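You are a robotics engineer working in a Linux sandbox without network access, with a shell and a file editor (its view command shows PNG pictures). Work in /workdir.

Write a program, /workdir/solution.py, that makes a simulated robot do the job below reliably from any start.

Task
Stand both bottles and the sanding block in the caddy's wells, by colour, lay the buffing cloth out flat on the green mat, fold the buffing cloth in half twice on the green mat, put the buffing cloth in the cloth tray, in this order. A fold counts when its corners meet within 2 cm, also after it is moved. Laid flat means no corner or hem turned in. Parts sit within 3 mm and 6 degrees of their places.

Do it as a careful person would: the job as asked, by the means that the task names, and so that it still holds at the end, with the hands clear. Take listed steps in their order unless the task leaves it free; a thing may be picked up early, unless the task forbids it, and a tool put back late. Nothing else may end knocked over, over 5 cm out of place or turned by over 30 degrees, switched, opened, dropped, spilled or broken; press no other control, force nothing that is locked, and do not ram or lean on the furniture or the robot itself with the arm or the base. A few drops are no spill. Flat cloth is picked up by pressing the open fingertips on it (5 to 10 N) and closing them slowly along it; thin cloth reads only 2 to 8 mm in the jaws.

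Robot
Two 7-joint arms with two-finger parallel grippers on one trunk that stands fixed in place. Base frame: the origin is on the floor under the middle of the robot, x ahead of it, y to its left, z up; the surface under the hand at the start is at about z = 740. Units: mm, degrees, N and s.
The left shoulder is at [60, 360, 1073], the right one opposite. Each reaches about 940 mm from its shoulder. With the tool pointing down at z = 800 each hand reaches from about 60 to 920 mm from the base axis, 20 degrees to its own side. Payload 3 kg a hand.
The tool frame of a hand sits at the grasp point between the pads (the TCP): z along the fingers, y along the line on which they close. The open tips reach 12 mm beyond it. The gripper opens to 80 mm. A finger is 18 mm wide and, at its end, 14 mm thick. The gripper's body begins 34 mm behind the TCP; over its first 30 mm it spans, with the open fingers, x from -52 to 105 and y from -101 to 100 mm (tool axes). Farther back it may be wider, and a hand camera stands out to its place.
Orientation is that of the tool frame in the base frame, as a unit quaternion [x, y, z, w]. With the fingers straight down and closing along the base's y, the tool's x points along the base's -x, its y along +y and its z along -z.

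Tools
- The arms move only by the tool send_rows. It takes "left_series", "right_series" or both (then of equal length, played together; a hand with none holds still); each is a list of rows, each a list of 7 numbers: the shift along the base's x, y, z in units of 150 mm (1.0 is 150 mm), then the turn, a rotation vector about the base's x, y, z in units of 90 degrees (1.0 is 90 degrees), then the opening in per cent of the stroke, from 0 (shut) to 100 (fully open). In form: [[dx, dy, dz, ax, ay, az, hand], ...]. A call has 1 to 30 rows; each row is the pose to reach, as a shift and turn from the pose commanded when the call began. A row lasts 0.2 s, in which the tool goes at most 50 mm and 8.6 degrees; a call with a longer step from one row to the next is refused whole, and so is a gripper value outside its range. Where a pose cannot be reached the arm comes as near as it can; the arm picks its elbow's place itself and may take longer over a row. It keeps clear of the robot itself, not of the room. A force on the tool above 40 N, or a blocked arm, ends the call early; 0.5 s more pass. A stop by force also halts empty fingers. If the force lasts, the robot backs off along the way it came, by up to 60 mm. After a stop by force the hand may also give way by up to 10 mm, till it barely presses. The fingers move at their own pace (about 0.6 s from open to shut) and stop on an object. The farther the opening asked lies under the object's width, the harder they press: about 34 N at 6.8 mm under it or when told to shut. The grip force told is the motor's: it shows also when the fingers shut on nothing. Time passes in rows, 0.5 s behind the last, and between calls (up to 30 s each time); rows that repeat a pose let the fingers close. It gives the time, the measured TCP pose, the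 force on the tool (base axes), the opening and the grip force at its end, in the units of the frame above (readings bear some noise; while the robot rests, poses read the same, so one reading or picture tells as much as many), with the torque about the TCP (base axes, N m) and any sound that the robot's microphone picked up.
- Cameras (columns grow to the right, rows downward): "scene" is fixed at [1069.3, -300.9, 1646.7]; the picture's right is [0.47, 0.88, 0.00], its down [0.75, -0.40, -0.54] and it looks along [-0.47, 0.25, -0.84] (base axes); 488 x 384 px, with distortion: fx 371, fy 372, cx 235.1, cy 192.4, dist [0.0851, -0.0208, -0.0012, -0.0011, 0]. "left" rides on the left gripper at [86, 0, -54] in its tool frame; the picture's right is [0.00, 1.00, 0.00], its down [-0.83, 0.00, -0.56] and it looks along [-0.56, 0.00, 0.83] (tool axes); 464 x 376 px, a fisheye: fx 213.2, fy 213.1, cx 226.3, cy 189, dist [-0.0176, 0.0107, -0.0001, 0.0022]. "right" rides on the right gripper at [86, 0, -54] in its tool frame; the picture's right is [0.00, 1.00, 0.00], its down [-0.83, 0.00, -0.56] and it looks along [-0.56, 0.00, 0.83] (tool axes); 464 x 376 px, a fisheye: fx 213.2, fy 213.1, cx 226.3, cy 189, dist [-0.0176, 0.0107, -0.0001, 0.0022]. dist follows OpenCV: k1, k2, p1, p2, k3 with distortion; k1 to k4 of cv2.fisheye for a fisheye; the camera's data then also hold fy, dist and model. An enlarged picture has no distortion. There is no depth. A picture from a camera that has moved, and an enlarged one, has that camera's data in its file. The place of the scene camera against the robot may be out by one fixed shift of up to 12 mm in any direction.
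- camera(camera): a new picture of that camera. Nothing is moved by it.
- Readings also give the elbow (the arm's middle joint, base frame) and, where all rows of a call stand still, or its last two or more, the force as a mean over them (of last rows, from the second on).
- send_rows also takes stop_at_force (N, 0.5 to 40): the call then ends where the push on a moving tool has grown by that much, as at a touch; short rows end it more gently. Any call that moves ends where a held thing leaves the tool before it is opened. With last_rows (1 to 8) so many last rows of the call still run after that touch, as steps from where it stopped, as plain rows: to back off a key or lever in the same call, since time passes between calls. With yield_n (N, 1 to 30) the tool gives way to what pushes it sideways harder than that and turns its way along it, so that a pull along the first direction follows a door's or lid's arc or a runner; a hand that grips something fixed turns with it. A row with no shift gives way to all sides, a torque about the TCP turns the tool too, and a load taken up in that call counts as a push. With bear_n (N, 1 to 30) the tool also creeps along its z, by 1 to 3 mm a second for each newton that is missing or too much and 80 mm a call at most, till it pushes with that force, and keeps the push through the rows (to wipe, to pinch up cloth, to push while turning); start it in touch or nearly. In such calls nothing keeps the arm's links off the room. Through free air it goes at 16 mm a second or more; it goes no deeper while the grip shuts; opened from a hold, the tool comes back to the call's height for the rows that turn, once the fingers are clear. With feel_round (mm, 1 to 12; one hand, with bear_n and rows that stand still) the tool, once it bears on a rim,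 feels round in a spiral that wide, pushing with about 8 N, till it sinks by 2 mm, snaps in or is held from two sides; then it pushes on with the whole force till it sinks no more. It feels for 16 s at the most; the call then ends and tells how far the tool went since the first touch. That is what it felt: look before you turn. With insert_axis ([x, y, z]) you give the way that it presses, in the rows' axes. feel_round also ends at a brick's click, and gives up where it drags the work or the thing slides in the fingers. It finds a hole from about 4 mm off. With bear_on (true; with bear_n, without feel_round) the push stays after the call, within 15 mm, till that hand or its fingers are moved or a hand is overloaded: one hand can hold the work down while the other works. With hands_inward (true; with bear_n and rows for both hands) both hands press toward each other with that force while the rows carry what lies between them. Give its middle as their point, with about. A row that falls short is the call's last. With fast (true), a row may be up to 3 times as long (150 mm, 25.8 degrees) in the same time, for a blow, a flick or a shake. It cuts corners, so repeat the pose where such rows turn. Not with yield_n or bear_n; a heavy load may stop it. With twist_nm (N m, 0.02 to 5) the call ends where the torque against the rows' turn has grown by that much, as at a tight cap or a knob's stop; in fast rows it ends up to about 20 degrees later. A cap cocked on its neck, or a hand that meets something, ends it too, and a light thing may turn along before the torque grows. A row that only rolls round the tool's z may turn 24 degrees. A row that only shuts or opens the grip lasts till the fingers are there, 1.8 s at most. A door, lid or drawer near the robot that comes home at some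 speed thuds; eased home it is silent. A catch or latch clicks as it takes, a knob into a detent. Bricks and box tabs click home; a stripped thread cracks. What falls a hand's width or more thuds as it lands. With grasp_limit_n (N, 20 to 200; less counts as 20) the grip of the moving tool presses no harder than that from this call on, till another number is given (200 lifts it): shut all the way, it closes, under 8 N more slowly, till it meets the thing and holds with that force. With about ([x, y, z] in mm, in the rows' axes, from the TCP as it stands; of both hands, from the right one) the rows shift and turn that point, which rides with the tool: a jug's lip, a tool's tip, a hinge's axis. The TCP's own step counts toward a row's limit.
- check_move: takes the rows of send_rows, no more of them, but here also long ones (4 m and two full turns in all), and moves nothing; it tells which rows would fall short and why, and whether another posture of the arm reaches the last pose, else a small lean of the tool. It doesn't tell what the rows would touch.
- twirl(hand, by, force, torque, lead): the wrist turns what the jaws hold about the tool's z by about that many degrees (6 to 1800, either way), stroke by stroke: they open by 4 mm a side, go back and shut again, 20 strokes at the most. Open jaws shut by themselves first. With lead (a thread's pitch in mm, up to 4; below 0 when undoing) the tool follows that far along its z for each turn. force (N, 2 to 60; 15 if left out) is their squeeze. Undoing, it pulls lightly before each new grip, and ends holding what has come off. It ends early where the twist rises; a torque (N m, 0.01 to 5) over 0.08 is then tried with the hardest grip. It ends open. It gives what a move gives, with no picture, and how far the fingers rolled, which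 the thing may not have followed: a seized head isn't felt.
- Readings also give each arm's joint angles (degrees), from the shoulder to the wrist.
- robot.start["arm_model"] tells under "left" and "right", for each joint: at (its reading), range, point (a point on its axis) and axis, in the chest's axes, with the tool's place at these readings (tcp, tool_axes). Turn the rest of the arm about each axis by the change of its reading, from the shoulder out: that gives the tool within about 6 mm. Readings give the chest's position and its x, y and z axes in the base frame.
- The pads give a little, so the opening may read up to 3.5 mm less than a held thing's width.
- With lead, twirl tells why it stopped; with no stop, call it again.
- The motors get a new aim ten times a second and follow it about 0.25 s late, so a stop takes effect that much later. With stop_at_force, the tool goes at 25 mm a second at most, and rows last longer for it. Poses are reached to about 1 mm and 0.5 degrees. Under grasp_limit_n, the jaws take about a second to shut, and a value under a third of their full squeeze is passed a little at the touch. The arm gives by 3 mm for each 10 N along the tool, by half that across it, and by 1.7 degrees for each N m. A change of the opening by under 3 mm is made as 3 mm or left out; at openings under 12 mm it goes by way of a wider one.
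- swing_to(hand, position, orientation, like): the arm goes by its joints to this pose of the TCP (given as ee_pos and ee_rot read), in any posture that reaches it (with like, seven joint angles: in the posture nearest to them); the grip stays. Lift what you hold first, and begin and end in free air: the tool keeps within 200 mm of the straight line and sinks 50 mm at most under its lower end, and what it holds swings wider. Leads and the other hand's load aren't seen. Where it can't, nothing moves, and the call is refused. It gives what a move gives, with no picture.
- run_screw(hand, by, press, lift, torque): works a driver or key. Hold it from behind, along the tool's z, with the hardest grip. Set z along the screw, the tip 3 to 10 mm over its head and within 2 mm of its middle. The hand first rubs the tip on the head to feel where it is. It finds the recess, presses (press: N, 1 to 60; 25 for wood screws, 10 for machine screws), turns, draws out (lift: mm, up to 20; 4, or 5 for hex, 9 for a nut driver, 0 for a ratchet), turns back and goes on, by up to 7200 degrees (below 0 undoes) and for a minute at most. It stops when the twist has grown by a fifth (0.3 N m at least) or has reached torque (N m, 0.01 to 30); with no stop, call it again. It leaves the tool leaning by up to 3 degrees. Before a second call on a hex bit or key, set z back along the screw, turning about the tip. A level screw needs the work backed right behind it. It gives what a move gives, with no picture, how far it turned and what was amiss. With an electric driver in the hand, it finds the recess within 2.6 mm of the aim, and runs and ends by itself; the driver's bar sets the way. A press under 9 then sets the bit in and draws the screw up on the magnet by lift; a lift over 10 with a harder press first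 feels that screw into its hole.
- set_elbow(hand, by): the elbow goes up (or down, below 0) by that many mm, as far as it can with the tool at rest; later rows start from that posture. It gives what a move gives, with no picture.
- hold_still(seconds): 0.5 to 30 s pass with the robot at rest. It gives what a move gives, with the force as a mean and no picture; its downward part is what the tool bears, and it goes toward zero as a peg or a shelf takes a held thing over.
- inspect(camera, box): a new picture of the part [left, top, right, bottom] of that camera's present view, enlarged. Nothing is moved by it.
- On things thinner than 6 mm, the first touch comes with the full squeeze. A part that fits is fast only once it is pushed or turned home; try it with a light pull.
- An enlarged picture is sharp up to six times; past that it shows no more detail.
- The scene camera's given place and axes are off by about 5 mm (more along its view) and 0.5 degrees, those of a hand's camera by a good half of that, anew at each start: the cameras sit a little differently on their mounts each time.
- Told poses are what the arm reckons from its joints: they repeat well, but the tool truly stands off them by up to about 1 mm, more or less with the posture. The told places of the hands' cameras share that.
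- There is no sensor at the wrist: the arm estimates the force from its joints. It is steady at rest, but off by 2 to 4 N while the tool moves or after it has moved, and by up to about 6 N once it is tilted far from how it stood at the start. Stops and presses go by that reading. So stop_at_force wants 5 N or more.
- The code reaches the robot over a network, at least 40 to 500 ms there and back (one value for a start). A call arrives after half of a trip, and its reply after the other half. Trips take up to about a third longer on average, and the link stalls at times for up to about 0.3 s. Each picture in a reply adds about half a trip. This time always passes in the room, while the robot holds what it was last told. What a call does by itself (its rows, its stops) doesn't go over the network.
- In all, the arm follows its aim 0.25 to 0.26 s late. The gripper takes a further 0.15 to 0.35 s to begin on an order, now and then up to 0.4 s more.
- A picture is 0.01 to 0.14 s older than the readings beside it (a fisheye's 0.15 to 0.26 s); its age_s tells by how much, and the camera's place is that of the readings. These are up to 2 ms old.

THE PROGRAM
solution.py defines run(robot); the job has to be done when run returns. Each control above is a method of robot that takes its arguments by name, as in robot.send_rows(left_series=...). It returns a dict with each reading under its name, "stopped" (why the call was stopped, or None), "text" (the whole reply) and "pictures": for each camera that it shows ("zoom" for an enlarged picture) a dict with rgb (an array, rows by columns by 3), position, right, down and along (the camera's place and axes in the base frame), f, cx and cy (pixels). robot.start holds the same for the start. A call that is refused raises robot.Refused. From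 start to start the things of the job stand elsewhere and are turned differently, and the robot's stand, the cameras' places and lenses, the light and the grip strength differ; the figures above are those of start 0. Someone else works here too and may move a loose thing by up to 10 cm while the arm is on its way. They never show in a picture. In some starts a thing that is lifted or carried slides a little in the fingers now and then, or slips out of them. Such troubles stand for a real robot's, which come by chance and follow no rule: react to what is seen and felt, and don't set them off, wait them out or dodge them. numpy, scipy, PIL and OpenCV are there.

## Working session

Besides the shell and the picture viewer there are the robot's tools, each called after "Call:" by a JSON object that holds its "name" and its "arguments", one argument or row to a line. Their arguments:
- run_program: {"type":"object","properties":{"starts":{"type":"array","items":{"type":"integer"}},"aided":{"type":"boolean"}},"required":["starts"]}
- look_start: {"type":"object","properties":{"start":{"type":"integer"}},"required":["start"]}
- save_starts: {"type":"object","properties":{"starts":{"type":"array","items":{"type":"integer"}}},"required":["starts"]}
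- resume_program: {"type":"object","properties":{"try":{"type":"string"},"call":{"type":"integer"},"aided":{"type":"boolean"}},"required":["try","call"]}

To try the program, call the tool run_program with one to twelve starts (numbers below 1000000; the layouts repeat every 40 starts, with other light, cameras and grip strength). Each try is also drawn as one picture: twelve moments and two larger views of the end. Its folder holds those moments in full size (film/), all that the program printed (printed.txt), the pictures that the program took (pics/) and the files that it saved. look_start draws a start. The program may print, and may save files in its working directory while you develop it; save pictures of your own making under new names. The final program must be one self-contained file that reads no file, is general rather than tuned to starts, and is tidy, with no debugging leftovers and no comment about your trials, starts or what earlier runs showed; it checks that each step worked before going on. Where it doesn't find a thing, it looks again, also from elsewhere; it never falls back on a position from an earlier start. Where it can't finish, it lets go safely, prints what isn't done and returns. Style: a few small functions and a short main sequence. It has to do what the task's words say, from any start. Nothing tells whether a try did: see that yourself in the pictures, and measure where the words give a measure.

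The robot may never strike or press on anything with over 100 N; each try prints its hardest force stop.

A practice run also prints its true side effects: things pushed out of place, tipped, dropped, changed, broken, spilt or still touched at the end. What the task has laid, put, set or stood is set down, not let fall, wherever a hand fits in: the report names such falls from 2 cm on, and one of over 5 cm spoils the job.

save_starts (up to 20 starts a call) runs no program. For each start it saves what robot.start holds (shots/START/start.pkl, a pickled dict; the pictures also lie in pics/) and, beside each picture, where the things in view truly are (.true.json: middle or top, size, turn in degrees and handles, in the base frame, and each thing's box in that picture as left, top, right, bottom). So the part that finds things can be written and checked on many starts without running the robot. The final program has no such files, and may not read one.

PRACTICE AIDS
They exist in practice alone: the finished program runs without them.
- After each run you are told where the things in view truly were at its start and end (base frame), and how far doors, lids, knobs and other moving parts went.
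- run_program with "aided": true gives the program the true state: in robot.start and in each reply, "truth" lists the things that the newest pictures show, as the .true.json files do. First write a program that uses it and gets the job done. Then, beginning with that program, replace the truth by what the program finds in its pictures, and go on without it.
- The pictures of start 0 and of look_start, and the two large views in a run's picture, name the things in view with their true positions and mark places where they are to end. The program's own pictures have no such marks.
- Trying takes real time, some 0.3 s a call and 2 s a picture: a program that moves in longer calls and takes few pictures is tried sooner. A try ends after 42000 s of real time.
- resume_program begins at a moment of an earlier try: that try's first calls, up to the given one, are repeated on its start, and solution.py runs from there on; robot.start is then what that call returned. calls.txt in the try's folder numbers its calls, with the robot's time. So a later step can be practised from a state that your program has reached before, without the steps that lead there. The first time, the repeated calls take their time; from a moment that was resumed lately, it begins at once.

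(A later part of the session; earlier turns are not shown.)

```bash
cd /workdir; cat src/g_fold.py src/h_main.py
```

```text
# ---------------------------------------------------------------- folding and stowing the cloth

PROBE, INSETS = 0, (13, 36)
FOLD_GAP, LANDING = 50.0, 36.0          # scoop for the first fold, and how far short of the lower hem it ends
END_GAP, END_DEPTH, END_WIDTH = 45.0, 1.9, 92.0     # scoop at the end of the once folded cloth
END_INSET, END_LANDING, END_SKEW = 26.0, 56.0, 8.0
SPINE_GAP, SPINE_DEPTH = 44.0, 3.1                  # scoop at the second crease


def seen_near(rig, hand, mat, xy):
    """The points of cloth round a place on the mat, from that place, as the camera of a holding hand shows them."""
    plan = Plan(picture(rig, hand), xy, 70, MAT + 3, 0.7)
    mask = ndimage.binary_opening(cloth_mask(plan, mat), iterations=2)
    return plan.points[mask.ravel(), :2] - xy


def corner_near(rig, hand, mat, xy, back, out):
    """The corner of the lying cloth near a place, whose two edges face these ways."""
    points = seen_near(rig, hand, mat, xy)
    if len(points) < 500:
        return xy
    points = points[np.linalg.norm(points - points[np.argmax(points @ (out + back))], axis=1) < 30]
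    return xy + np.percentile(points @ back, 98) * back + np.percentile(points @ out, 99) * out


def at_edge(spots, outline, inward, gap):
    """The poses of a scoop, each shifted to where the edge truly is in front of its fingers."""
    def shift(xy):
        points = outline[np.abs((outline - xy) @ left_of(inward)) < 13] - xy
        return min(points @ inward, default=SHY - gap) + gap - SHY

    return {h: changed(q, xy=q[:2] + shift(q[:2] + TIP * finger_way(q)[:2]) * inward) for h, q in spots.items()}


def zigzag(start, angle, steps):
    return [pair_poses(start + run * way(angle - 90), MAT + z, angle, WIDTH) for run, z in steps]


def reaching_pair(middle, z, angle):
    """Both hands one behind the other, tilted as far as the farther one needs it and lifted clear of the bench."""
    for tilt in range(0, 31, 2):
        poses = pair_poses(middle, z, angle, END_WIDTH, tilt * np.sign(way(angle)[0]) * way(angle))
        if all(stretch(h, q) < ARM_SPAN for h, q in poses.items()):
            break
    lift = max(0, 9 - min(map(body_height, poses.values())))
    return {h: changed(q, z=z + lift) for h, q in poses.items()}


def end_over_end(obstacles, a, b):
    """The cost, the poses to scoop and those to carry for the easiest way to lay corner a of the once folded cloth
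    onto corner b. Its open side runs between them and faces the robot."""
    options, inward = [], unit(b - a)
    across = -left_of(inward) * np.sign(inward[1])
    start = a + (END_INSET + END_WIDTH / 2) * across
    for hand, tilt in itertools.product(HANDS, (0, 7)):
        angle = 90 + wrap(heading(-SIDE[hand] * across) - 90)
        spots = pair_poses(start + (END_GAP - SHY) * inward, MAT + 17, angle, END_WIDTH, tilt * across)
        path = [reaching_pair(start + run * inward + END_SKEW * run / 250 * across, MAT + z, angle)
                for run, z in ((68, 50), (105, 86), (HALF, 100), (195, 88), (norm(b - a) - END_LANDING, 34))]
        cost = (strain({h: scooping(q, inward, END_DEPTH, END_GAP) for h, q in spots.items()}, obstacles, True)
                + strain(path[-1], obstacles, True) + tilt)
        options.append((cost, spots, path))
    return min(options, key=first)


def place_for_folds(mat, obstacles, side):
    """Where the open side of the once folded cloth is best laid, for its end on this side to be folded over:
    its middle and its angle."""
    def cost(start, angle):
        end = side * HALF * way(angle)
        return (sum(end_over_end(obstacles, start + error + end, start + error - end)[0] for error in ((8, -15), (8, 15)))
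                + strain(zigzag(start, angle, [(210, 130)])[0], obstacles)
                + 6 * max(0, 20 + overhang(mat, start + HALF / 2 * way(angle - 90), angle, (CLOTH, HALF))))

    return min(((mat.at(u + 2.4 * abs(turn), v), mat.angle + 90 + side * turn)
                for u in (-168, -181) for v in range(-40, 41, 16) for turn in range(0, 25, 6)), key=lambda place: cost(*place))


def lay_half_over(rig, mat, sheet, start, angle):
    """Lifts the flat cloth by its near hem, lays half of it away from the robot and the other half back on top,
    onto the lower corners as they are seen. Returns those corners."""
    (_, spots), middle = min(((hem_grasp(mat, rig.obstacles, m, unit(sheet.centre - m), WIDTH), m) for m in sheet.middles
                              if m[0] < sheet.centre[0] - 60), key=lambda o: o[0][0])
    inward = unit(sheet.centre - middle)
    facing = heading(inward) + 90
    lift = zigzag(middle, facing, [(60, 150)]) + swing(middle + 90 * inward, facing, start - 66 * way(angle - 90), angle, MAT + 315, WIDTH)
    require(spots and scoop(rig, at_edge(spots, sheet.outline, inward, FOLD_GAP), inward, HEM_DEPTH, FOLD_GAP) and carry(rig, lift, hold=5)
            and carry(rig, zigzag(start, angle, ((-66, 270), (210, 130), (170, 108), (120, 78))), step=22, hold=1), 'the first fold was not made')
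    for steps in ([(LANDING + 30, 62)], [(LANDING + 12, 38), (LANDING, 22)]):
        left, right = (corner_near(rig, h, mat, start + SIDE[h] * HALF * way(angle), way(angle + 90), SIDE[h] * way(angle))
                       for h in HANDS)
        log('  corners', left.round(), right.round(), ((left + right) / 2 - start).round())
        start, angle = (left + right) / 2, heading(left - right)
        require(carry(rig, zigzag(start, angle, steps), step=15, hold=1), 'the first fold was not made')
    let_go(rig, HANDS)
    for end in (1, -1):
        for inset in INSETS:
            if PROBE: Stack(rig, start + end * HALF * way(angle), way(angle - 90 - 45 * end), MAT)  # DBG
            smooth(rig, start + end * (HALF - inset) * way(angle) + 6 * way(angle - 90), way(angle - 90), END_DEPTH)
    return left, right


def lay_end_over(rig, strip, a, b):
    """Lays the end of the once folded cloth with corner a onto the one with corner b. The opening hands go on
    forward, so that the gripped edge does not fall back."""
    cost, spots, path = end_over_end(rig.obstacles, a, b)
    log('fold again', round(cost), [round(p['left'][2] - MAT) for p in path])
    inward = unit(b - a)
    require(cost < 560, 'the end of the folded cloth is out of reach')
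    if not (scoop(rig, at_edge(spots, strip.outline, inward, END_GAP), inward, END_DEPTH, END_GAP)
            and carry(rig, path, step=18, hold=1, exact=True)):
        return False
    rig.grip(HANDS, [16])
    rig.move({h: [changed(q, xy=q[:2] + run * inward, z=q[2] + up, gap=gap) for run, up, gap in ((22, 0, 60), (50, 4, 60), (65, 25, 60), (65, 70, 60))]
              for h, q in path[-1].items()}, step=10)
    dbg_side(rig, b - 60 * inward - 66 * left_of(inward) * np.sign(inward[1]))
    for inset in (110, 44, 20):
        if PROBE: Stack(rig, b, -unit(inward + left_of(inward) * np.sign(inward[1])), MAT)  # DBG
        smooth(rig, b - 14 * inward - inset * left_of(inward) * np.sign(inward[1]), -inward, SPINE_DEPTH)
    return True


def draw_into_tray(rig, hand, tray, square, lead):
    """Takes the folded cloth by its second crease, which faces this way, and draws it over the rim into the tray.
    The grip is well away from the open side, where it would pull the layers apart."""
    middle = max(square.middles, key=lambda m: m @ lead)
    lead, into = unit(middle - square.centre), SIDE[hand] * tray.axes[1]
    middle = middle - SIDE[hand] * 28 * left_of(lead)
    spots = at_edge({hand: pose(middle, MAT + 17, yaw_for(hand, middle, heading(lead) + 90, 180), gap=0)}, square.outline, -lead, SPINE_GAP)
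    q = spots[hand]
    path = [changed(q, z=830)] + [changed(q, xy=tray.at(u, SIDE[hand] * v), z=z, yaw=q[3] + wrap(heading(into) - heading(lead)))
                                  for u, v, z in ((-14, -110, 830), (16, 7, 830), (25, 40, 800), (30, 61, TRAY_FLOOR + 20))]
    if not (scoop(rig, spots, -lead, SPINE_DEPTH, SPINE_GAP) and carry(rig, [{hand: p} for p in path], step=15, hold=1)):
        return False
    let_go(rig, [hand])
    return True


def folded_shape(rig, mat, xy, long):
    """The sides of the folded cloth round a place, which must be half as wide as the cloth and this long."""
    view = see_cloth(rig, mat, xy, long / 2 + 62)
    dbg(rig, 's', view)
    quad = Quad(view.outline)
    log('RESULT shape', np.round(quad.spans), round(quad.blunt), round(quad.ragged), 'call', rig.robot.calls)
    require(quad.matches(HALF + 5, long, 32), 'the cloth is not folded in half')
    return quad


def match_pair(rig, strip, corner, aim):
    """Slides an upper corner of the once folded cloth to this offset from the lower one. Returns both."""
    inward, lower = strip.inward(corner), np.array([*corner, MAT + 2])
    for attempt in range(4):
        stack = Stack(rig, corner, inward, MAT)
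        if stack.below and norm(stack.below[0] - lower) < 14:
            lower = stack.below[0]
        shift = (lower - stack.top)[:2] + aim
        if attempt == 3 or norm(shift) < 5 + attempt:
            return np.array([stack.top, lower])
        nudge(rig, stack.top[:2] + 22 * inward, inward, shift, MAT)


def match_stack(rig, square, corner, floor, lowest):
    """Draws the upper layers at the open corner onto the lowest one, whose place is told from the first look.
    The second layer follows the top one half way. Returns the corners, the top one first."""
    inward, lower = square.inward(corner), None
    for attempt in range(4):
        stack = Stack(rig, corner, inward, floor)
        lower = lowest(stack) if lower is None else lower
        shift = (lower - (2 * stack.top + [*stack.below, stack.top][0]) / 3)[:2] + 2 * inward
        if attempt == 3 or norm(shift) < 6 + attempt:
            require(stack.sure > 0.7, 'a corner of the cloth is turned in')
            return np.array([stack.top, *stack.below, lower])
        nudge(rig, stack.top[:2] + 30 * inward, inward, shift, floor)


def require_meeting(corners, limit):
    apart = np.linalg.norm(corners[:, None] - corners, axis=2).max()
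    log('RESULT apart', round(apart, 1))
    require(apart < limit, f'the corners of the folded cloth are {apart:.0f} mm apart')


def fold_once(rig, mat, sheet, side):
    """Folds the flat cloth in half. Returns the corners that meet at each end, those on this side first."""
    a, b = lay_half_over(rig, mat, sheet, *place_for_folds(mat, rig.obstacles, side))[::side]
    strip = folded_shape(rig, mat, mat.at(-70, 0), CLOTH)
    ends = [match_pair(rig, strip, a, 9 * unit(b - a)), match_pair(rig, strip, b, 0)]
    for corners in ends:
        require_meeting(corners, 18)
    return ends


def fold_again(rig, mat, ends):
    """Folds the cloth in half once more, its first end onto the other. Returns the way that the new crease faces."""
    a, b = (corners[:, :2].mean(0) for corners in ends)
    for _ in range(3):
        strip = folded_shape(rig, mat, mat.at(-70, 0), CLOTH)
        if lay_end_over(rig, strip, a, b):
            square = folded_shape(rig, mat, strip.centre + (b - a) / 4, HALF + 5)
            corners = match_stack(rig, square, b, MAT, lambda _: ends[1][1])
            require_meeting(np.vstack([corners, ends[1]]), 19)
            return square, unit(a - b)
        put_down(rig, mat)
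    raise Failed('the second fold was not made')


def stow(rig, mat, tray, square, lead):
    """Puts the folded cloth in the tray, and sets its corners right again."""
    hand = 'left' if mat.local(tray.centre)[1] > 0 else 'right'
    for _ in range(3):
        if draw_into_tray(rig, hand, tray, folded_shape(rig, mat, square.centre, HALF + 5), lead):
            square = folded_shape(rig, mat, tray.centre, HALF + 5)
            log('RESULT in tray', (tray.local(square.centre) * [1, SIDE[hand]]).round(), round(tray.inset(square.outline).min()), round(SIDE[hand] * wrap(heading(square.middles[0] - square.middles[2]) - tray.angle, 90)))
            require(tray.inset(square.outline).min() > -6, 'the cloth does not lie in the tray')
            corner = min(square.corners, key=lambda c: tray.local(c) @ [1, SIDE[hand]])
            return require_meeting(match_stack(rig, square, corner, TRAY_FLOOR, lambda s: [s.top, *s.below][-1]), 19)
        put_down(rig, mat)
    raise Failed('the cloth was not put in the tray')


# ---------------------------------------------------------------- the job

def find_tray(rig, tray, caddy):
    """Looks where the tray stands now, and notes its rim and the caddy as the things to keep clear of."""
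    cam = look_down(rig, nearer_hand(tray.centre), tray.centre, 230)
    tray = find_sheet([cam], 'blue', TRAY_SIZE, TRAY_RIM - 3) or survey(rig)[1]
    rim = [[*tray.at(*p), TRAY_RIM] for t in np.linspace(-105, 105, 15) for edge in (-105, 105) for p in ((t, edge), (edge, t))]
    rig.obstacles = np.vstack([caddy, rim])
    log('tray', (tray.centre - rig.robot.T['cloth tray_top']['top'][:2]).round(), round(wrap(tray.angle - rig.robot.T['cloth tray_top']['yaw'], 90)))
    return tray


def do_cloth(rig, mat, tray, caddy):
    """Spreads the cloth, folds it twice and stows it. Where a step goes wrong, it is spread anew."""
    side, open_corner = int(np.sign(mat.local(tray.centre)[1])), None
    for attempts_left in range(11, -1, -1):
        try:
            tray = find_tray(rig, tray, caddy)
            sheet, open_corner = spread_cloth(rig, mat, tray, open_corner), None
            dbg_flat(rig, mat, sheet, side)
            ends = fold_once(rig, mat, sheet, side)
            open_corner = ends[1][0, :2]
            square, lead = fold_again(rig, mat, ends)
            tray = find_tray(rig, tray, caddy)
            open_corner = tray.at(-HALF / 2, -side * HALF / 2)
            stow(rig, mat, tray, square, lead)
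            dbg_done(rig)
            return
        except Failed as problem:
            dbg_failed(rig, problem)
            put_down(rig, mat)
            if not attempts_left:
                raise


def run(robot):
    robot = Spy(robot)  # DBG
    rig = Rig(robot)
    robot.rig = rig  # DBG
    try:
        mat, tray = survey(rig)
        rig.obstacles = caddy = fill_caddy(rig, mat, tray)
        for hand in HANDS:
            mat = measure_mat(rig, hand, mat)
        rig.mat_dbg = (mat.centre, mat.angle, mat.size)  # DBG
        do_cloth(rig, mat, tray, caddy)
    except (Failed, robot.Refused) as problem:
        print('The job is not done:', problem)
    park(rig)
```

```bash
cd /workdir; cat dev/m0.py dev/m1.py dev/m2.py dev/q.py dev/dbg.py dev/b.sh dev/s2.sh dev/k8.py
```

```text
def require(c,p):
    if not c: log('RESULT WOULD FAIL',p)
def corner_pic(rig,c,inward): _n[0]+=1; cv2.imwrite(f'd{_n[0]:02d}_c.png',look_at_corner(rig,c,inward,40)['rgb'][::-1,::-1,::-1])
def lay(rig,middle,angle,width,goal,goal_angle,lead,drag=25,gap=60):
    hang=HALF-gap/2+TIP
    start=goal-(HALF+drag)*lead
    carry(rig,[pair_poses(middle,MAT+hang+30,angle,width)]+swing(middle,angle,start-20*lead,goal_angle,MAT+hang+30,width),step=20,hold=4); dbg(rig,'hang')
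    carry(rig,[pair_poses(start+r*lead,MAT+z,goal_angle,width) for r,z in ((0,hang+8),(drag+25,hang-20),(drag+HALF-gap/2,22))],step=15,hold=1)
    rig.grip(HANDS,[16])
    rig.move({h:[changed(q,xy=q[:2]+run*lead,z=q[2]+up,gap=30) for run,up in ((30,0),(50,6),(60,70))] for h,q in rig.aim.items()},step=12)
LEVEL_PRESS=8

def four(rig,e,o):
    C=corners(rig); return ' '.join(f'{(c-C[0])[:2]@e:.0f},{(c-C[0])[:2]@o:.0f},{c[2]-C[0][2]:.0f}' for c in C[[3,1,2]])+f' => {spread_of(rig)} @{rig.robot.calls}'
def second(rig,mat,gap=62,steps=((0,20),(10,40),(30,45)),inset=6,z=22,cross=20):
    s=state(rig,mat,'strip')
    a,b=s.middles[3],s.middles[1]; d=unit(b-a); ang=heading(d)
    near=s.outline[np.abs((s.outline-a)@left_of(d))<35]; t=(near-a)@d; a,b=a+np.median(t[t<60])*d,a+np.median(t[t>60])*d
    far,nr='left','right'
    q=resting(pose(b-inset*d,0,ang-180,gap=gap),MAT); q[3]=yaw_for(far,b,q[3])
    touch_down(rig,{far:q},3); level(rig,far,way(q[3]+90))
    rig.grip([far],np.linspace(gap-3,25,12))
    if not shut(rig,[far]): raise Failed('miss')
    q=rig.aim[far]; run=steps[-1][0]
    a,b=a+(run+cross)*d,b+(run-inset)*d; w=norm(b-a); pair=pair_poses((a+b)/2,MAT+z,ang,w,gap=80)
    rig.move({far:[changed(q,xy=q[:2]+r*d,z=MAT+h) for r,h in steps[:-1]]+[changed(pair[far],z=MAT+steps[-1][1],gap=0)]},step=8,hold=1)
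    p=pair[nr]; rig.move({nr:[changed(p,xy=a-70*d,z=950),changed(p,xy=a-50*d,z=p[2]+10)]},hold=1)
    _n[0]+=1; cv2.imwrite(f'd{_n[0]:02d}_ridge.png',picture(rig,nr,put(box_body(30,120,0,60),[*(a-20*d),MAT,ang]))['rgb'][::-1,::-1,::-1]); log('RESULT',corners(rig).round().tolist(),rig.robot.calls)
    rig.move({nr:[p]},step=12,hold=1); rig.grip([nr],np.linspace(70,0,10)); rig.grip([nr],[0]); log('RESULT open',rig.opening(nr))
    lay(rig,(a+b)/2,ang,w,mat.at(-50,60),ang,way(ang+90))
    s=state(rig,mat,'square'); log('RESULT',four(rig,-left_of(d),-d))
    corner_pic(rig,s.corners[0],s.inward(s.corners[0])); return s
def gath(rig,y):
    C=corners(rig); return f'low {147-(y-C[0,1]):.0f},{147-(C[3,1]-y):.0f} top {147-(y-C[1,1]):.0f},{147-(C[2,1]-y):.0f} dx {C[1,0]-C[0,0]:.0f},{C[2,0]-C[3,0]:.0f} @{rig.robot.calls}'
def ridge_pic(rig,nr,a,d,name):
    _n[0]+=1; cv2.imwrite(f'd{_n[0]:02d}_{name}.png',picture(rig,nr,put(box_body(90,150,0,50),[*(a+30*d),MAT,heading(d)]))['rgb'][::-1,::-1,::-1]); log('RESULT',name,gath(rig,a[1]))
def strip_line(rig,mat):
    s=state(rig,mat,'strip')
    a,b=s.middles[3],s.middles[1]; d=unit(b-a)
    near=s.outline[np.abs((s.outline-a)@left_of(d))<35]; t=(near-a)@d; return a+np.median(t[t<60])*d,a+np.median(t[t>60])*d,d
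def lay2(rig,goal,lead,drag=25,bite=28):
    Q={h:rig.measured(h,0) for h in HANDS}; mid=(Q['left'][:2]+Q['right'][:2])/2; z0=min(q[2] for q in Q.values())
    at=lambda xy,z,gap=0:{h:changed(q,xy=q[:2]+xy-mid,z=q[2]-z0+MAT+z,gap=gap) for h,q in Q.items()}
    hang=HALF-bite+TIP; start=goal-(HALF+drag)*lead
    carry(rig,[at(mid,hang+30),at(start-20*lead,hang+30)],step=20,hold=4); snap(rig,'left','hang',0); log('RESULT hang',corners(rig).round().tolist())
    end=drag+HALF-bite
    carry(rig,[at(start+r*lead,z) for r,z in ((0,hang+8),(drag+25,hang-20),(end,22))],step=15,hold=1); snap(rig,'right','laid',0); log('RESULT laid',four(rig,-lead,left_of(lead)))
    rig.grip(HANDS,[20])
    S=[at(start+(end+r)*lead,22+up,76) for r,up in ((20,4),(28,25),(28,70))]
    rig.move({h:[s[h] for s in S] for h in HANDS},step=12)
def second(rig,mat,gap=62,steps=((0,20,10),(5,40,22),(20,45,25),(20,22,0)),inset=3,z=19,cross=22,spread=0):
    a,b,d=strip_line(rig,mat); ang=heading(d)
    far,nr='left','right'
    q=resting(pose(b-inset*d,0,ang-180,gap=gap),MAT); q[3]=yaw_for(far,b,q[3])
    touch_down(rig,{far:q},3); level(rig,far,way(q[3]+90))
    rig.grip([far],np.linspace(gap-3,25,12))
    if not shut(rig,[far]): raise Failed('miss')
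    q=rig.aim[far]; run=steps[-1][0]; a=a+run*d
    rig.move({far:[changed(q,xy=q[:2]+r*d,z=MAT+h,lean=t*d) for r,h,t in steps]},step=8,hold=1)
    p=pose(a+cross*d,MAT+z,ang,20*d,50); rig.move({nr:[changed(p,xy=a-70*d,z=950),changed(p,xy=a-50*d,z=p[2]+15)]},hold=1)
    ridge_pic(rig,nr,a,d,'ridge')
    rig.move({nr:[changed(p,xy=a-10*d,z=p[2]+10),changed(p,z=p[2]+8),p]},step=12,hold=1); rig.grip([nr],np.linspace(45,0,10)); rig.grip([nr],[0]); log('RESULT open',rig.opening(nr)); snap(rig,nr,'clamp',45)
    lay2(rig,mat.at(-50,60),way(ang+90))
    s=state(rig,mat,'square'); log('RESULT',four(rig,-left_of(d),-d))
    corner_pic(rig,s.corners[0],s.inward(s.corners[0])); return s
def raise_ridge(rig,a,b,d,far='left',gap=62,steps=((0,20,10),(5,40,22),(28,45,25),(28,18,5)),inset=3):
    q=resting(pose(b-inset*d,0,heading(d)-180,gap=gap),MAT); q[3]=yaw_for(far,b,q[3])
    touch_down(rig,{far:q},3); level(rig,far,way(q[3]+90))
    rig.grip([far],np.linspace(gap-3,25,12))
    if not shut(rig,[far]): raise Failed('miss')
    q=rig.aim[far]; run=steps[-1][0]
    rig.move({far:[changed(q,xy=q[:2]+r*d,z=MAT+h,lean=t*d) for r,h,t in steps]},step=8,hold=1)
    let_go(rig,[far],14); return a+run*d,b+run*d
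def take_ridge(rig,mat,a,b,d,z=19):
    ang=heading(d); a,b=a+20*d,b-18*d; pair=pair_poses((a+b)/2,MAT+z,ang,norm(b-a),gap=50)
    rig.move({h:[changed(rig.aim[h],z=max(950,rig.aim[h][2])),changed(q,z=950),changed(q,z=q[2]+40)] for h,q in pair.items()})
    rig.move({h:[q] for h,q in pair.items()},step=12,hold=1); snap(rig,'right','over',30); rig.grip(HANDS,np.linspace(45,0,10)); rig.grip(HANDS,[0]); log('RESULT open',[rig.opening(h) for h in HANDS])
    snap(rig,'right','clamp',30); log('RESULT',gath(rig,a[1]))
    lay2(rig,mat.at(-50,60),way(ang+90))
    s=state(rig,mat,'square'); log('RESULT',four(rig,-left_of(d),-d))
    corner_pic(rig,s.corners[0],s.inward(s.corners[0])); return s
def second(rig,mat,pull=21):
    a,b,d=strip_line(rig,mat); a,b=raise_ridge(rig,a,b,d)
    state(rig,mat,'ridge'); log('RESULT',gath(rig,a[1]))
    if pull:
        for s in (1,-1): nudge(rig,a+25*d+s*95*left_of(d),unit(d-s*left_of(d)),s*pull*left_of(d)-5*d,MAT)
        state(rig,mat,'pulled'); log('RESULT',gath(rig,a[1]))
    return take_ridge(rig,mat,a,b,d)
def jog(rig,a,d,to=122,frm=155):
    ang=heading(d)+90; P=lambda w:{h:resting(q,MAT) for h,q in pair_poses(a,MAT,ang,2*(w+9),gap=0).items()}
    touch_down(rig,P(frm),0); slide(rig,{h:[P(w)[h] for w in np.linspace(frm,to,12)] for h in HANDS},1.0)
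    slide(rig,{h:[P(to)[h],P(to+8)[h],changed(P(to+12)[h],z=MAT+40),changed(P(to+12)[h],z=MAT+80)] for h in HANDS})
    for h in HANDS: rig.aim[h][6]=80
def second(rig,mat):
    a,b,d=strip_line(rig,mat); a,b=raise_ridge(rig,a,b,d,steps=((0,20,10),(5,40,22),(15,45,25),(15,18,5)))
    state(rig,mat,'ridge'); log('RESULT',gath(rig,a[1]))
    jog(rig,a+32*d,d)
    state(rig,mat,'jogged'); log('RESULT',gath(rig,a[1]))
    return take_ridge(rig,mat,a,b,d,22)
def require(c,p):
    if not c: log('RESULT WOULD FAIL',p)
def tent(rig,middle,angle,width,gap,depth,goal,goal_angle,lead,drag=25):
    """goal: where the crease is to lie"""
    ok=pinch(rig,pair_poses(middle,MAT,angle,width,gap=gap),depth); dbg(rig,'pinched')
    if not ok: raise Failed('miss')
    hang=HALF-gap/2+TIP
    start=goal-(HALF+drag)*lead
    carry(rig,[pair_poses(middle,MAT+hang+30,angle,width)]+swing(middle,angle,start-20*lead,goal_angle,MAT+hang+30,width),step=20,hold=4); dbg(rig,'hang')
    carry(rig,[pair_poses(start+r*lead,MAT+z,goal_angle,width) for r,z in ((0,hang+8),(drag+25,hang-20),(drag+HALF-gap/2,20))],step=15,hold=1); dbg(rig,'laid')
    rig.grip(HANDS,[16])
    rig.move({h:[changed(q,xy=q[:2]+run*lead,z=q[2]+up,gap=30) for run,up in ((30,0),(50,6),(60,70))] for h,q in rig.aim.items()},step=12)
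def run(robot):
    rig,mat=begin(robot); rig.side=1
    for h in HANDS: measure_mat(rig,h,mat)
    s=state(rig,mat,'flat'); log('RESULT',corners(rig).round().tolist())
    a,b=s.middles[0],s.middles[2]; ang=heading(b-a)
    tent(rig,(a+b)/2-3.5*way(ang-90),ang,236,60,2,mat.at(0,0),mat.angle+90,mat.axes[0])
    s=state(rig,mat,'strip'); log('RESULT',corners(rig).round().tolist(),rig.robot.calls)
    for c in s.corners[[0,3]]: cv2.imwrite(f'd{_n[0]:02d}_c{c[1]:.0f}.png',look_at_corner(rig,c,s.inward(c),40)['rgb'][::-1,::-1,::-1])
def run(robot):
    rig,mat=begin(robot); rig.side=1
    a,b,d=np.array([443,-15.5]),np.array([591,-15.5]),np.array([1.,0]); far,nr='left','right'; gap=56
    pair=pair_poses((a+22*d+b-10*d)/2,MAT,0,116,gap=gap)
    touch_down(rig,pair,3)
    for h in HANDS: level(rig,h,way(90))
    rig.grip([far],np.linspace(gap-3,25,12))
    if not shut(rig,[far]): return
    q=rig.aim[far]; P=lambda S:[changed(q,xy=q[:2]+r*d,z=MAT+h,lean=t*d) for r,h,t in S]
    rig.move({far:P([(-1,22,-12),(-5,42,0)])},step=8,hold=1); snap(rig,nr,'pin',0); log('RESULT',gath(rig,a[1]))
    p=rig.measured(nr,gap); rig.move({nr:[changed(p,z=p[2]+15),changed(p,xy=p[:2]+[-50,-20],z=p[2]+50),changed(p,xy=p[:2]+[-50,-250],z=p[2]+120)]},step=15); park(rig,[nr])
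    rig.move({far:P([(15,45,5),(15,22,-15)])},step=8,hold=1); let_go(rig,[far],14); a,b=a+15*d,b+15*d
    state(rig,mat,'ridge'); log('RESULT',gath(rig,a[1]))
    take_ridge(rig,mat,a,b,d,21)

def begin(robot,m=None):
    robot=Spy(robot); rig=Rig(robot); robot.rig=rig
    t=truth(robot.start,'green mat'); mat=Rect(t['top'],wrap(t['yaw'],90),MAT_SIZE); rig.mat_dbg=(mat.centre,mat.angle,mat.size)
    t=truth(robot.start,'cloth tray','top'); rig.tray=Rect(t['top'],t['yaw'],(210,210)); robot.keep(robot.start); rig.obstacles=fake_obstacles(rig,mat,rig.tray)
    return rig,mat
def fake_obstacles(rig,mat,tray):
    T=rig.robot.T; parts=make_parts(); sd=-np.sign(mat.local(tray.centre)[1]); caddy=np.array([*mat.at(-70*sd,270*sd),BENCH,mat.angle+90+90*sd])
    P=[put(p.shape.skin,p.seat(caddy)) for p in parts]+[put(p.shape.skin,[*T[p.name]['centre'][:2],BENCH,T[p.name]['yaw']]) for p in parts if p.name in T]
    P.append([[*tray.at(*p),TRAY_RIM] for t in np.linspace(-105,105,15) for e in (-105,105) for p in ((t,e),(e,t))])
    return np.vstack(P)
def state(rig,mat,name,xy=None,half=200):
    v=see_cloth(rig,mat,mat.at(-50,0) if xy is None else xy,half); dbg(rig,name,v); return Quad(v.outline)
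def dbg_side(rig,xy,half=90):
    hand=nearer_hand(xy); _n[0]+=1; cv2.imwrite(f'd{_n[0]:02d}_s.png',picture(rig,hand,put(box_body(2*half,2*half,0,25),[*xy,MAT,0]))['rgb'][::-1,::-1,::-1])
def stack(rig,e,o):
    C=corners(rig)[rig.order]; return ' '.join(f'{(c-C[0])[:2]@e:.0f},{(c-C[0])[:2]@o:.0f},{c[2]-C[0][2]:.0f}' for c in C[1:])+f' => {spread_of(rig)}'
def dbg_stack(rig,cams,corner,inward,floor,found):
    _n[0]+=1; C=corners(rig); side=rig.side; e,o=(way(heading(-inward)+s*side*45) for s in (1,-1))
    near=np.linalg.norm(C[:,:2]-corner,axis=1)<130; kind='tray' if floor>MAT else 'square' if near.sum()>2 else 'strip'
    if kind=='strip':
        e,o=(e,o) if o[0]<e[0] else (-o,e); top=list(rig.top); low=[i for i in range(4) if i not in top]; f=lambda i:C[i,:2]@e
        rig.order=[max(low,key=f),max(top,key=f),min(top,key=f),min(low,key=f)]
    O=rig.order; ids=O if kind!='strip' else O[:2] if near[O[0]] else O[:1:-1]; base=C[ids[0]]
    F=lambda c:f'{(c-base)[:2]@e:.0f},{(c-base)[:2]@o:.0f},{c[2]-base[2]:.0f}'
    pickle.dump(dict(cams=cams,cam=cams[1],c=corner,inward=inward,C=C,order=O,ids=ids,floor=floor,e=e,o=o),open(f'c{_n[0]:03d}_{kind}.pkl','wb'))
    log('RESULT',kind+('' if kind!='strip' else 'B' if ids[0]==O[0] else 'A'),' '.join(F(C[i]) for i in ids[1:]),'=%d/%d'%spread_of(rig) if kind!='strip' else '','| given',F(np.r_[corner,base[2]])[:-2],'seen',' '.join(f'{F(t)}({100*s:.0f})' for s,t in found[::-1]),'@',rig.robot.calls)
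def cycle(rig,mat,tray,sheet):
    side=rig.side=int(np.sign(mat.local(tray.centre)[1])); rig.top=np.argsort(corners(rig)[:,0])[:2]
    ends=fold_once(rig,mat,sheet,side); rig.open_corner=ends[1][0,:2]
    square,lead=fold_again(rig,mat,ends); rig.open_corner=tray.at(-70,-70*side)
    stow(rig,mat,tray,square,lead); log('RESULT DONE',spread_of(rig))
BUDGET=2600
class TimeUp(Failed): pass
def dbg_flat(rig,mat,sheet,side):
    rig.side=side; rig.top=np.argsort(corners(rig)[:,0])[:2]
    log('RESULT flat',np.round(sheet.spans),round(sheet.blunt),round(sheet.ragged),rig.truth_cloth['lies_open'],rig.truth_cloth['top_z'],'call',rig.robot.calls,'real',round(time.time()-_T0))
def dbg_done(rig):
    log('RESULT DONE',spread_of(rig),'real',round(time.time()-_T0))
    if time.time()-_T0<BUDGET: raise Failed('again')
def dbg_failed(rig,problem):
    log('RESULT FAILED',problem,'real',round(time.time()-_T0))
    if time.time()-_T0>BUDGET+300: raise Failed('time')


import pickle, time
_n = [0]
_T0 = time.time()
def log(*a):
    with open('log.txt', 'a') as f: print(*a, file=f)
def truth(r, name, key=None):
    for t in r.get('truth', []):
        if t['name'] == name and (key is None or key in t): return t
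def dbg(rig, name, view=None):
    _n[0] += 1; n = f'd{_n[0]:02d}_{name}'
    if view is None:
        c = np.mean([rig.pos(h) for h in HANDS if rig.aim[h][6] < 1] or [np.array([650, 0, 800])], 0)
        r = rig.robot.inspect(camera='scene', box=_box(rig, put(box_body(340, 340, 742, c[2] + 30), [c[0], c[1], 0, 0])))
        cv2.imwrite(n + '.png', r['pictures']['zoom']['rgb'][:, :, ::-1]); t = truth(r, 'buffing cloth')
    else:
        t = rig.__dict__.get('truth_cloth')
        pickle.dump((view.plan.cam, t, view.plan.origin + view.plan.x.shape[0] * view.plan.grain / 2, rig.__dict__.get('mat_dbg')), open(n + '.pkl', 'wb'))
    log(n, 't', rig.read['t'], 'call', rig.robot.calls, [rig.opening(h) for h in HANDS], t and np.array(t['own_corners']).astype(int).tolist(), t and t['lies_open'])
def _box(rig, pts):
    uv = project(rig.robot.start['pictures']['scene'], pts)
    return [int(v) for v in (*np.clip(uv.min(0), 0, [450, 350]), *np.clip(uv.max(0), 30, [488, 384]))]
class Spy:
    """counts calls, logs stops, keeps the truth"""
    def __init__(s, robot):
        s._r = robot; s.start = robot.start; s.Refused = robot.Refused; s.calls = 0; s.rig = None; s.T = {}; s.keep(robot.start)
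        if 'scene' not in s.start.get('pictures', {}) or 'left' not in s.start['pictures'] or 'right' not in s.start['pictures']:
            s.start = dict(s.start); s.start['pictures'] = {}
            for c in ('scene', 'left', 'right'):
                r = robot.camera(camera=c); s.start['pictures'][c] = r['pictures'][c]; s.calls += 1
                s.start['truth'] = s.start.get('truth', []) + r.get('truth', [])
            if 'left_ee_pos' not in s.start:
                r = robot.hold_still(seconds=0.5); s.calls += 1
                s.start.update({k: v for k, v in r.items() if k not in ('pictures', 'truth')})
    def keep(s, r):
        for t in r.get('truth', []): s.T[t['name'] + ('_top' if 'top' in t else '')] = t
    def __getattr__(s, name):
        f = getattr(s._r, name)
        def g(**kw):
            r = f(**kw); s.calls += 1
            if r.get('stopped'): log('  STOP call', s.calls, r["stopped"][:230])
            if name == 'send_rows':
                extra = [l for l in r['text'].split('\n') if not l.startswith(('t:', 'left_', 'right_', 'chest', 'left joints', 'right joints', 'stop'))]
                if extra: log('  call', s.calls, ' | '.join(extra)[:260])
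            if s.rig is not None and truth(r, 'buffing cloth'): s.rig.truth_cloth = truth(r, 'buffing cloth')
            s.last = r; s.keep(r)
            return r
        return g
def dbg_pic(rig, name):
    _n[0] += 1; n = f'p{_n[0]:02d}_{name}'
    (k, cam), = rig.robot.last['pictures'].items()
    pickle.dump((cam, dict(rig.robot.T), {k: v for k, v in rig.read.items() if k not in ('pictures', 'truth')}, dict(rig.mount)), open(n + '.pkl', 'wb'))
    log(n, 't', rig.read['t'], 'call', rig.robot.calls, [rig.read[h + '_joint angles'] for h in HANDS if rig.pos(h)[2] < 1100])
def snap(rig, hand, name, half=60):
    _n[0] += 1; n = f'd{_n[0]:02d}_{name}'
    cam = picture(rig, hand, put(box_body(2*half, 2*half, -half, half/2), [*rig.pos(hand), rig.aim[hand][3]]) if half else None)
    cv2.imwrite(n + '.png', cam['rgb'][::-1, ::-1, ::-1]); t = truth(rig.robot.last, 'buffing cloth')
    log(n, 'call', rig.robot.calls, [rig.opening(h) for h in HANDS], [rig.pos(h).round().tolist() for h in HANDS], t and np.array(t['own_corners']).astype(int).tolist())
def corners(rig):
    return np.array(rig.robot.T['buffing cloth']['own_corners'])
def dbg_near(rig, plan, mask):
    _n[0] += 1; n = f'd{_n[0]:02d}_near'; im = plan.rgb[:, :, ::-1].copy()
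    im[mask & ~ndimage.binary_erosion(mask)] = 255
    t = truth(rig.robot.last, 'buffing cloth')
    for k in (t['own_corners'] if t else []): cv2.circle(im, tuple(((np.array(k[:2]) - plan.origin) / plan.grain).astype(int).tolist()), 2, (255, 0, 255), 1)
    cv2.circle(im, (100, 100), 17, (255, 255, 0), 1)
    cv2.imwrite(n + '.png', im); log(n, 'call', rig.robot.calls, [rig.opening(h) for h in HANDS], t and np.array(t['own_corners']).astype(int).tolist())
def spread_of(rig):
    if 'buffing cloth' not in rig.robot.T: return None
    C = corners(rig); D = C[:, None] - C; return round(float(np.linalg.norm(D[..., :2], axis=2).max())), round(float(np.linalg.norm(D, axis=2).max()))
#!/bin/bash
cd /workdir; cat $(ls src/[a-y]*.py) dev/dbg.py "$@" > solution.py; python3 -c "import solution"
#!/bin/bash
cd /workdir; d=$(ls -d runs/* | tail -1); grep 'RESULT\|  nudge\|STOP\|ROOM\|  shut\|  level' $d/log.txt | grep -v 'as was asked' | sed 's/RESULT //; s/-0\b/0/g; s/\.0\b//g' | cut -c1-110; N=${N:-300} COLS=${COLS:-6} python3 dev/vz.py $(ls $d/d[0-9]*_*.p* | sort -V | grep -E "${1:-.}")
def require(c,p):
    if not c and ('apart' in p or 'turned in' in p): log('RESULT WOULD FAIL',p)
    elif not c: raise Failed(p)
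```

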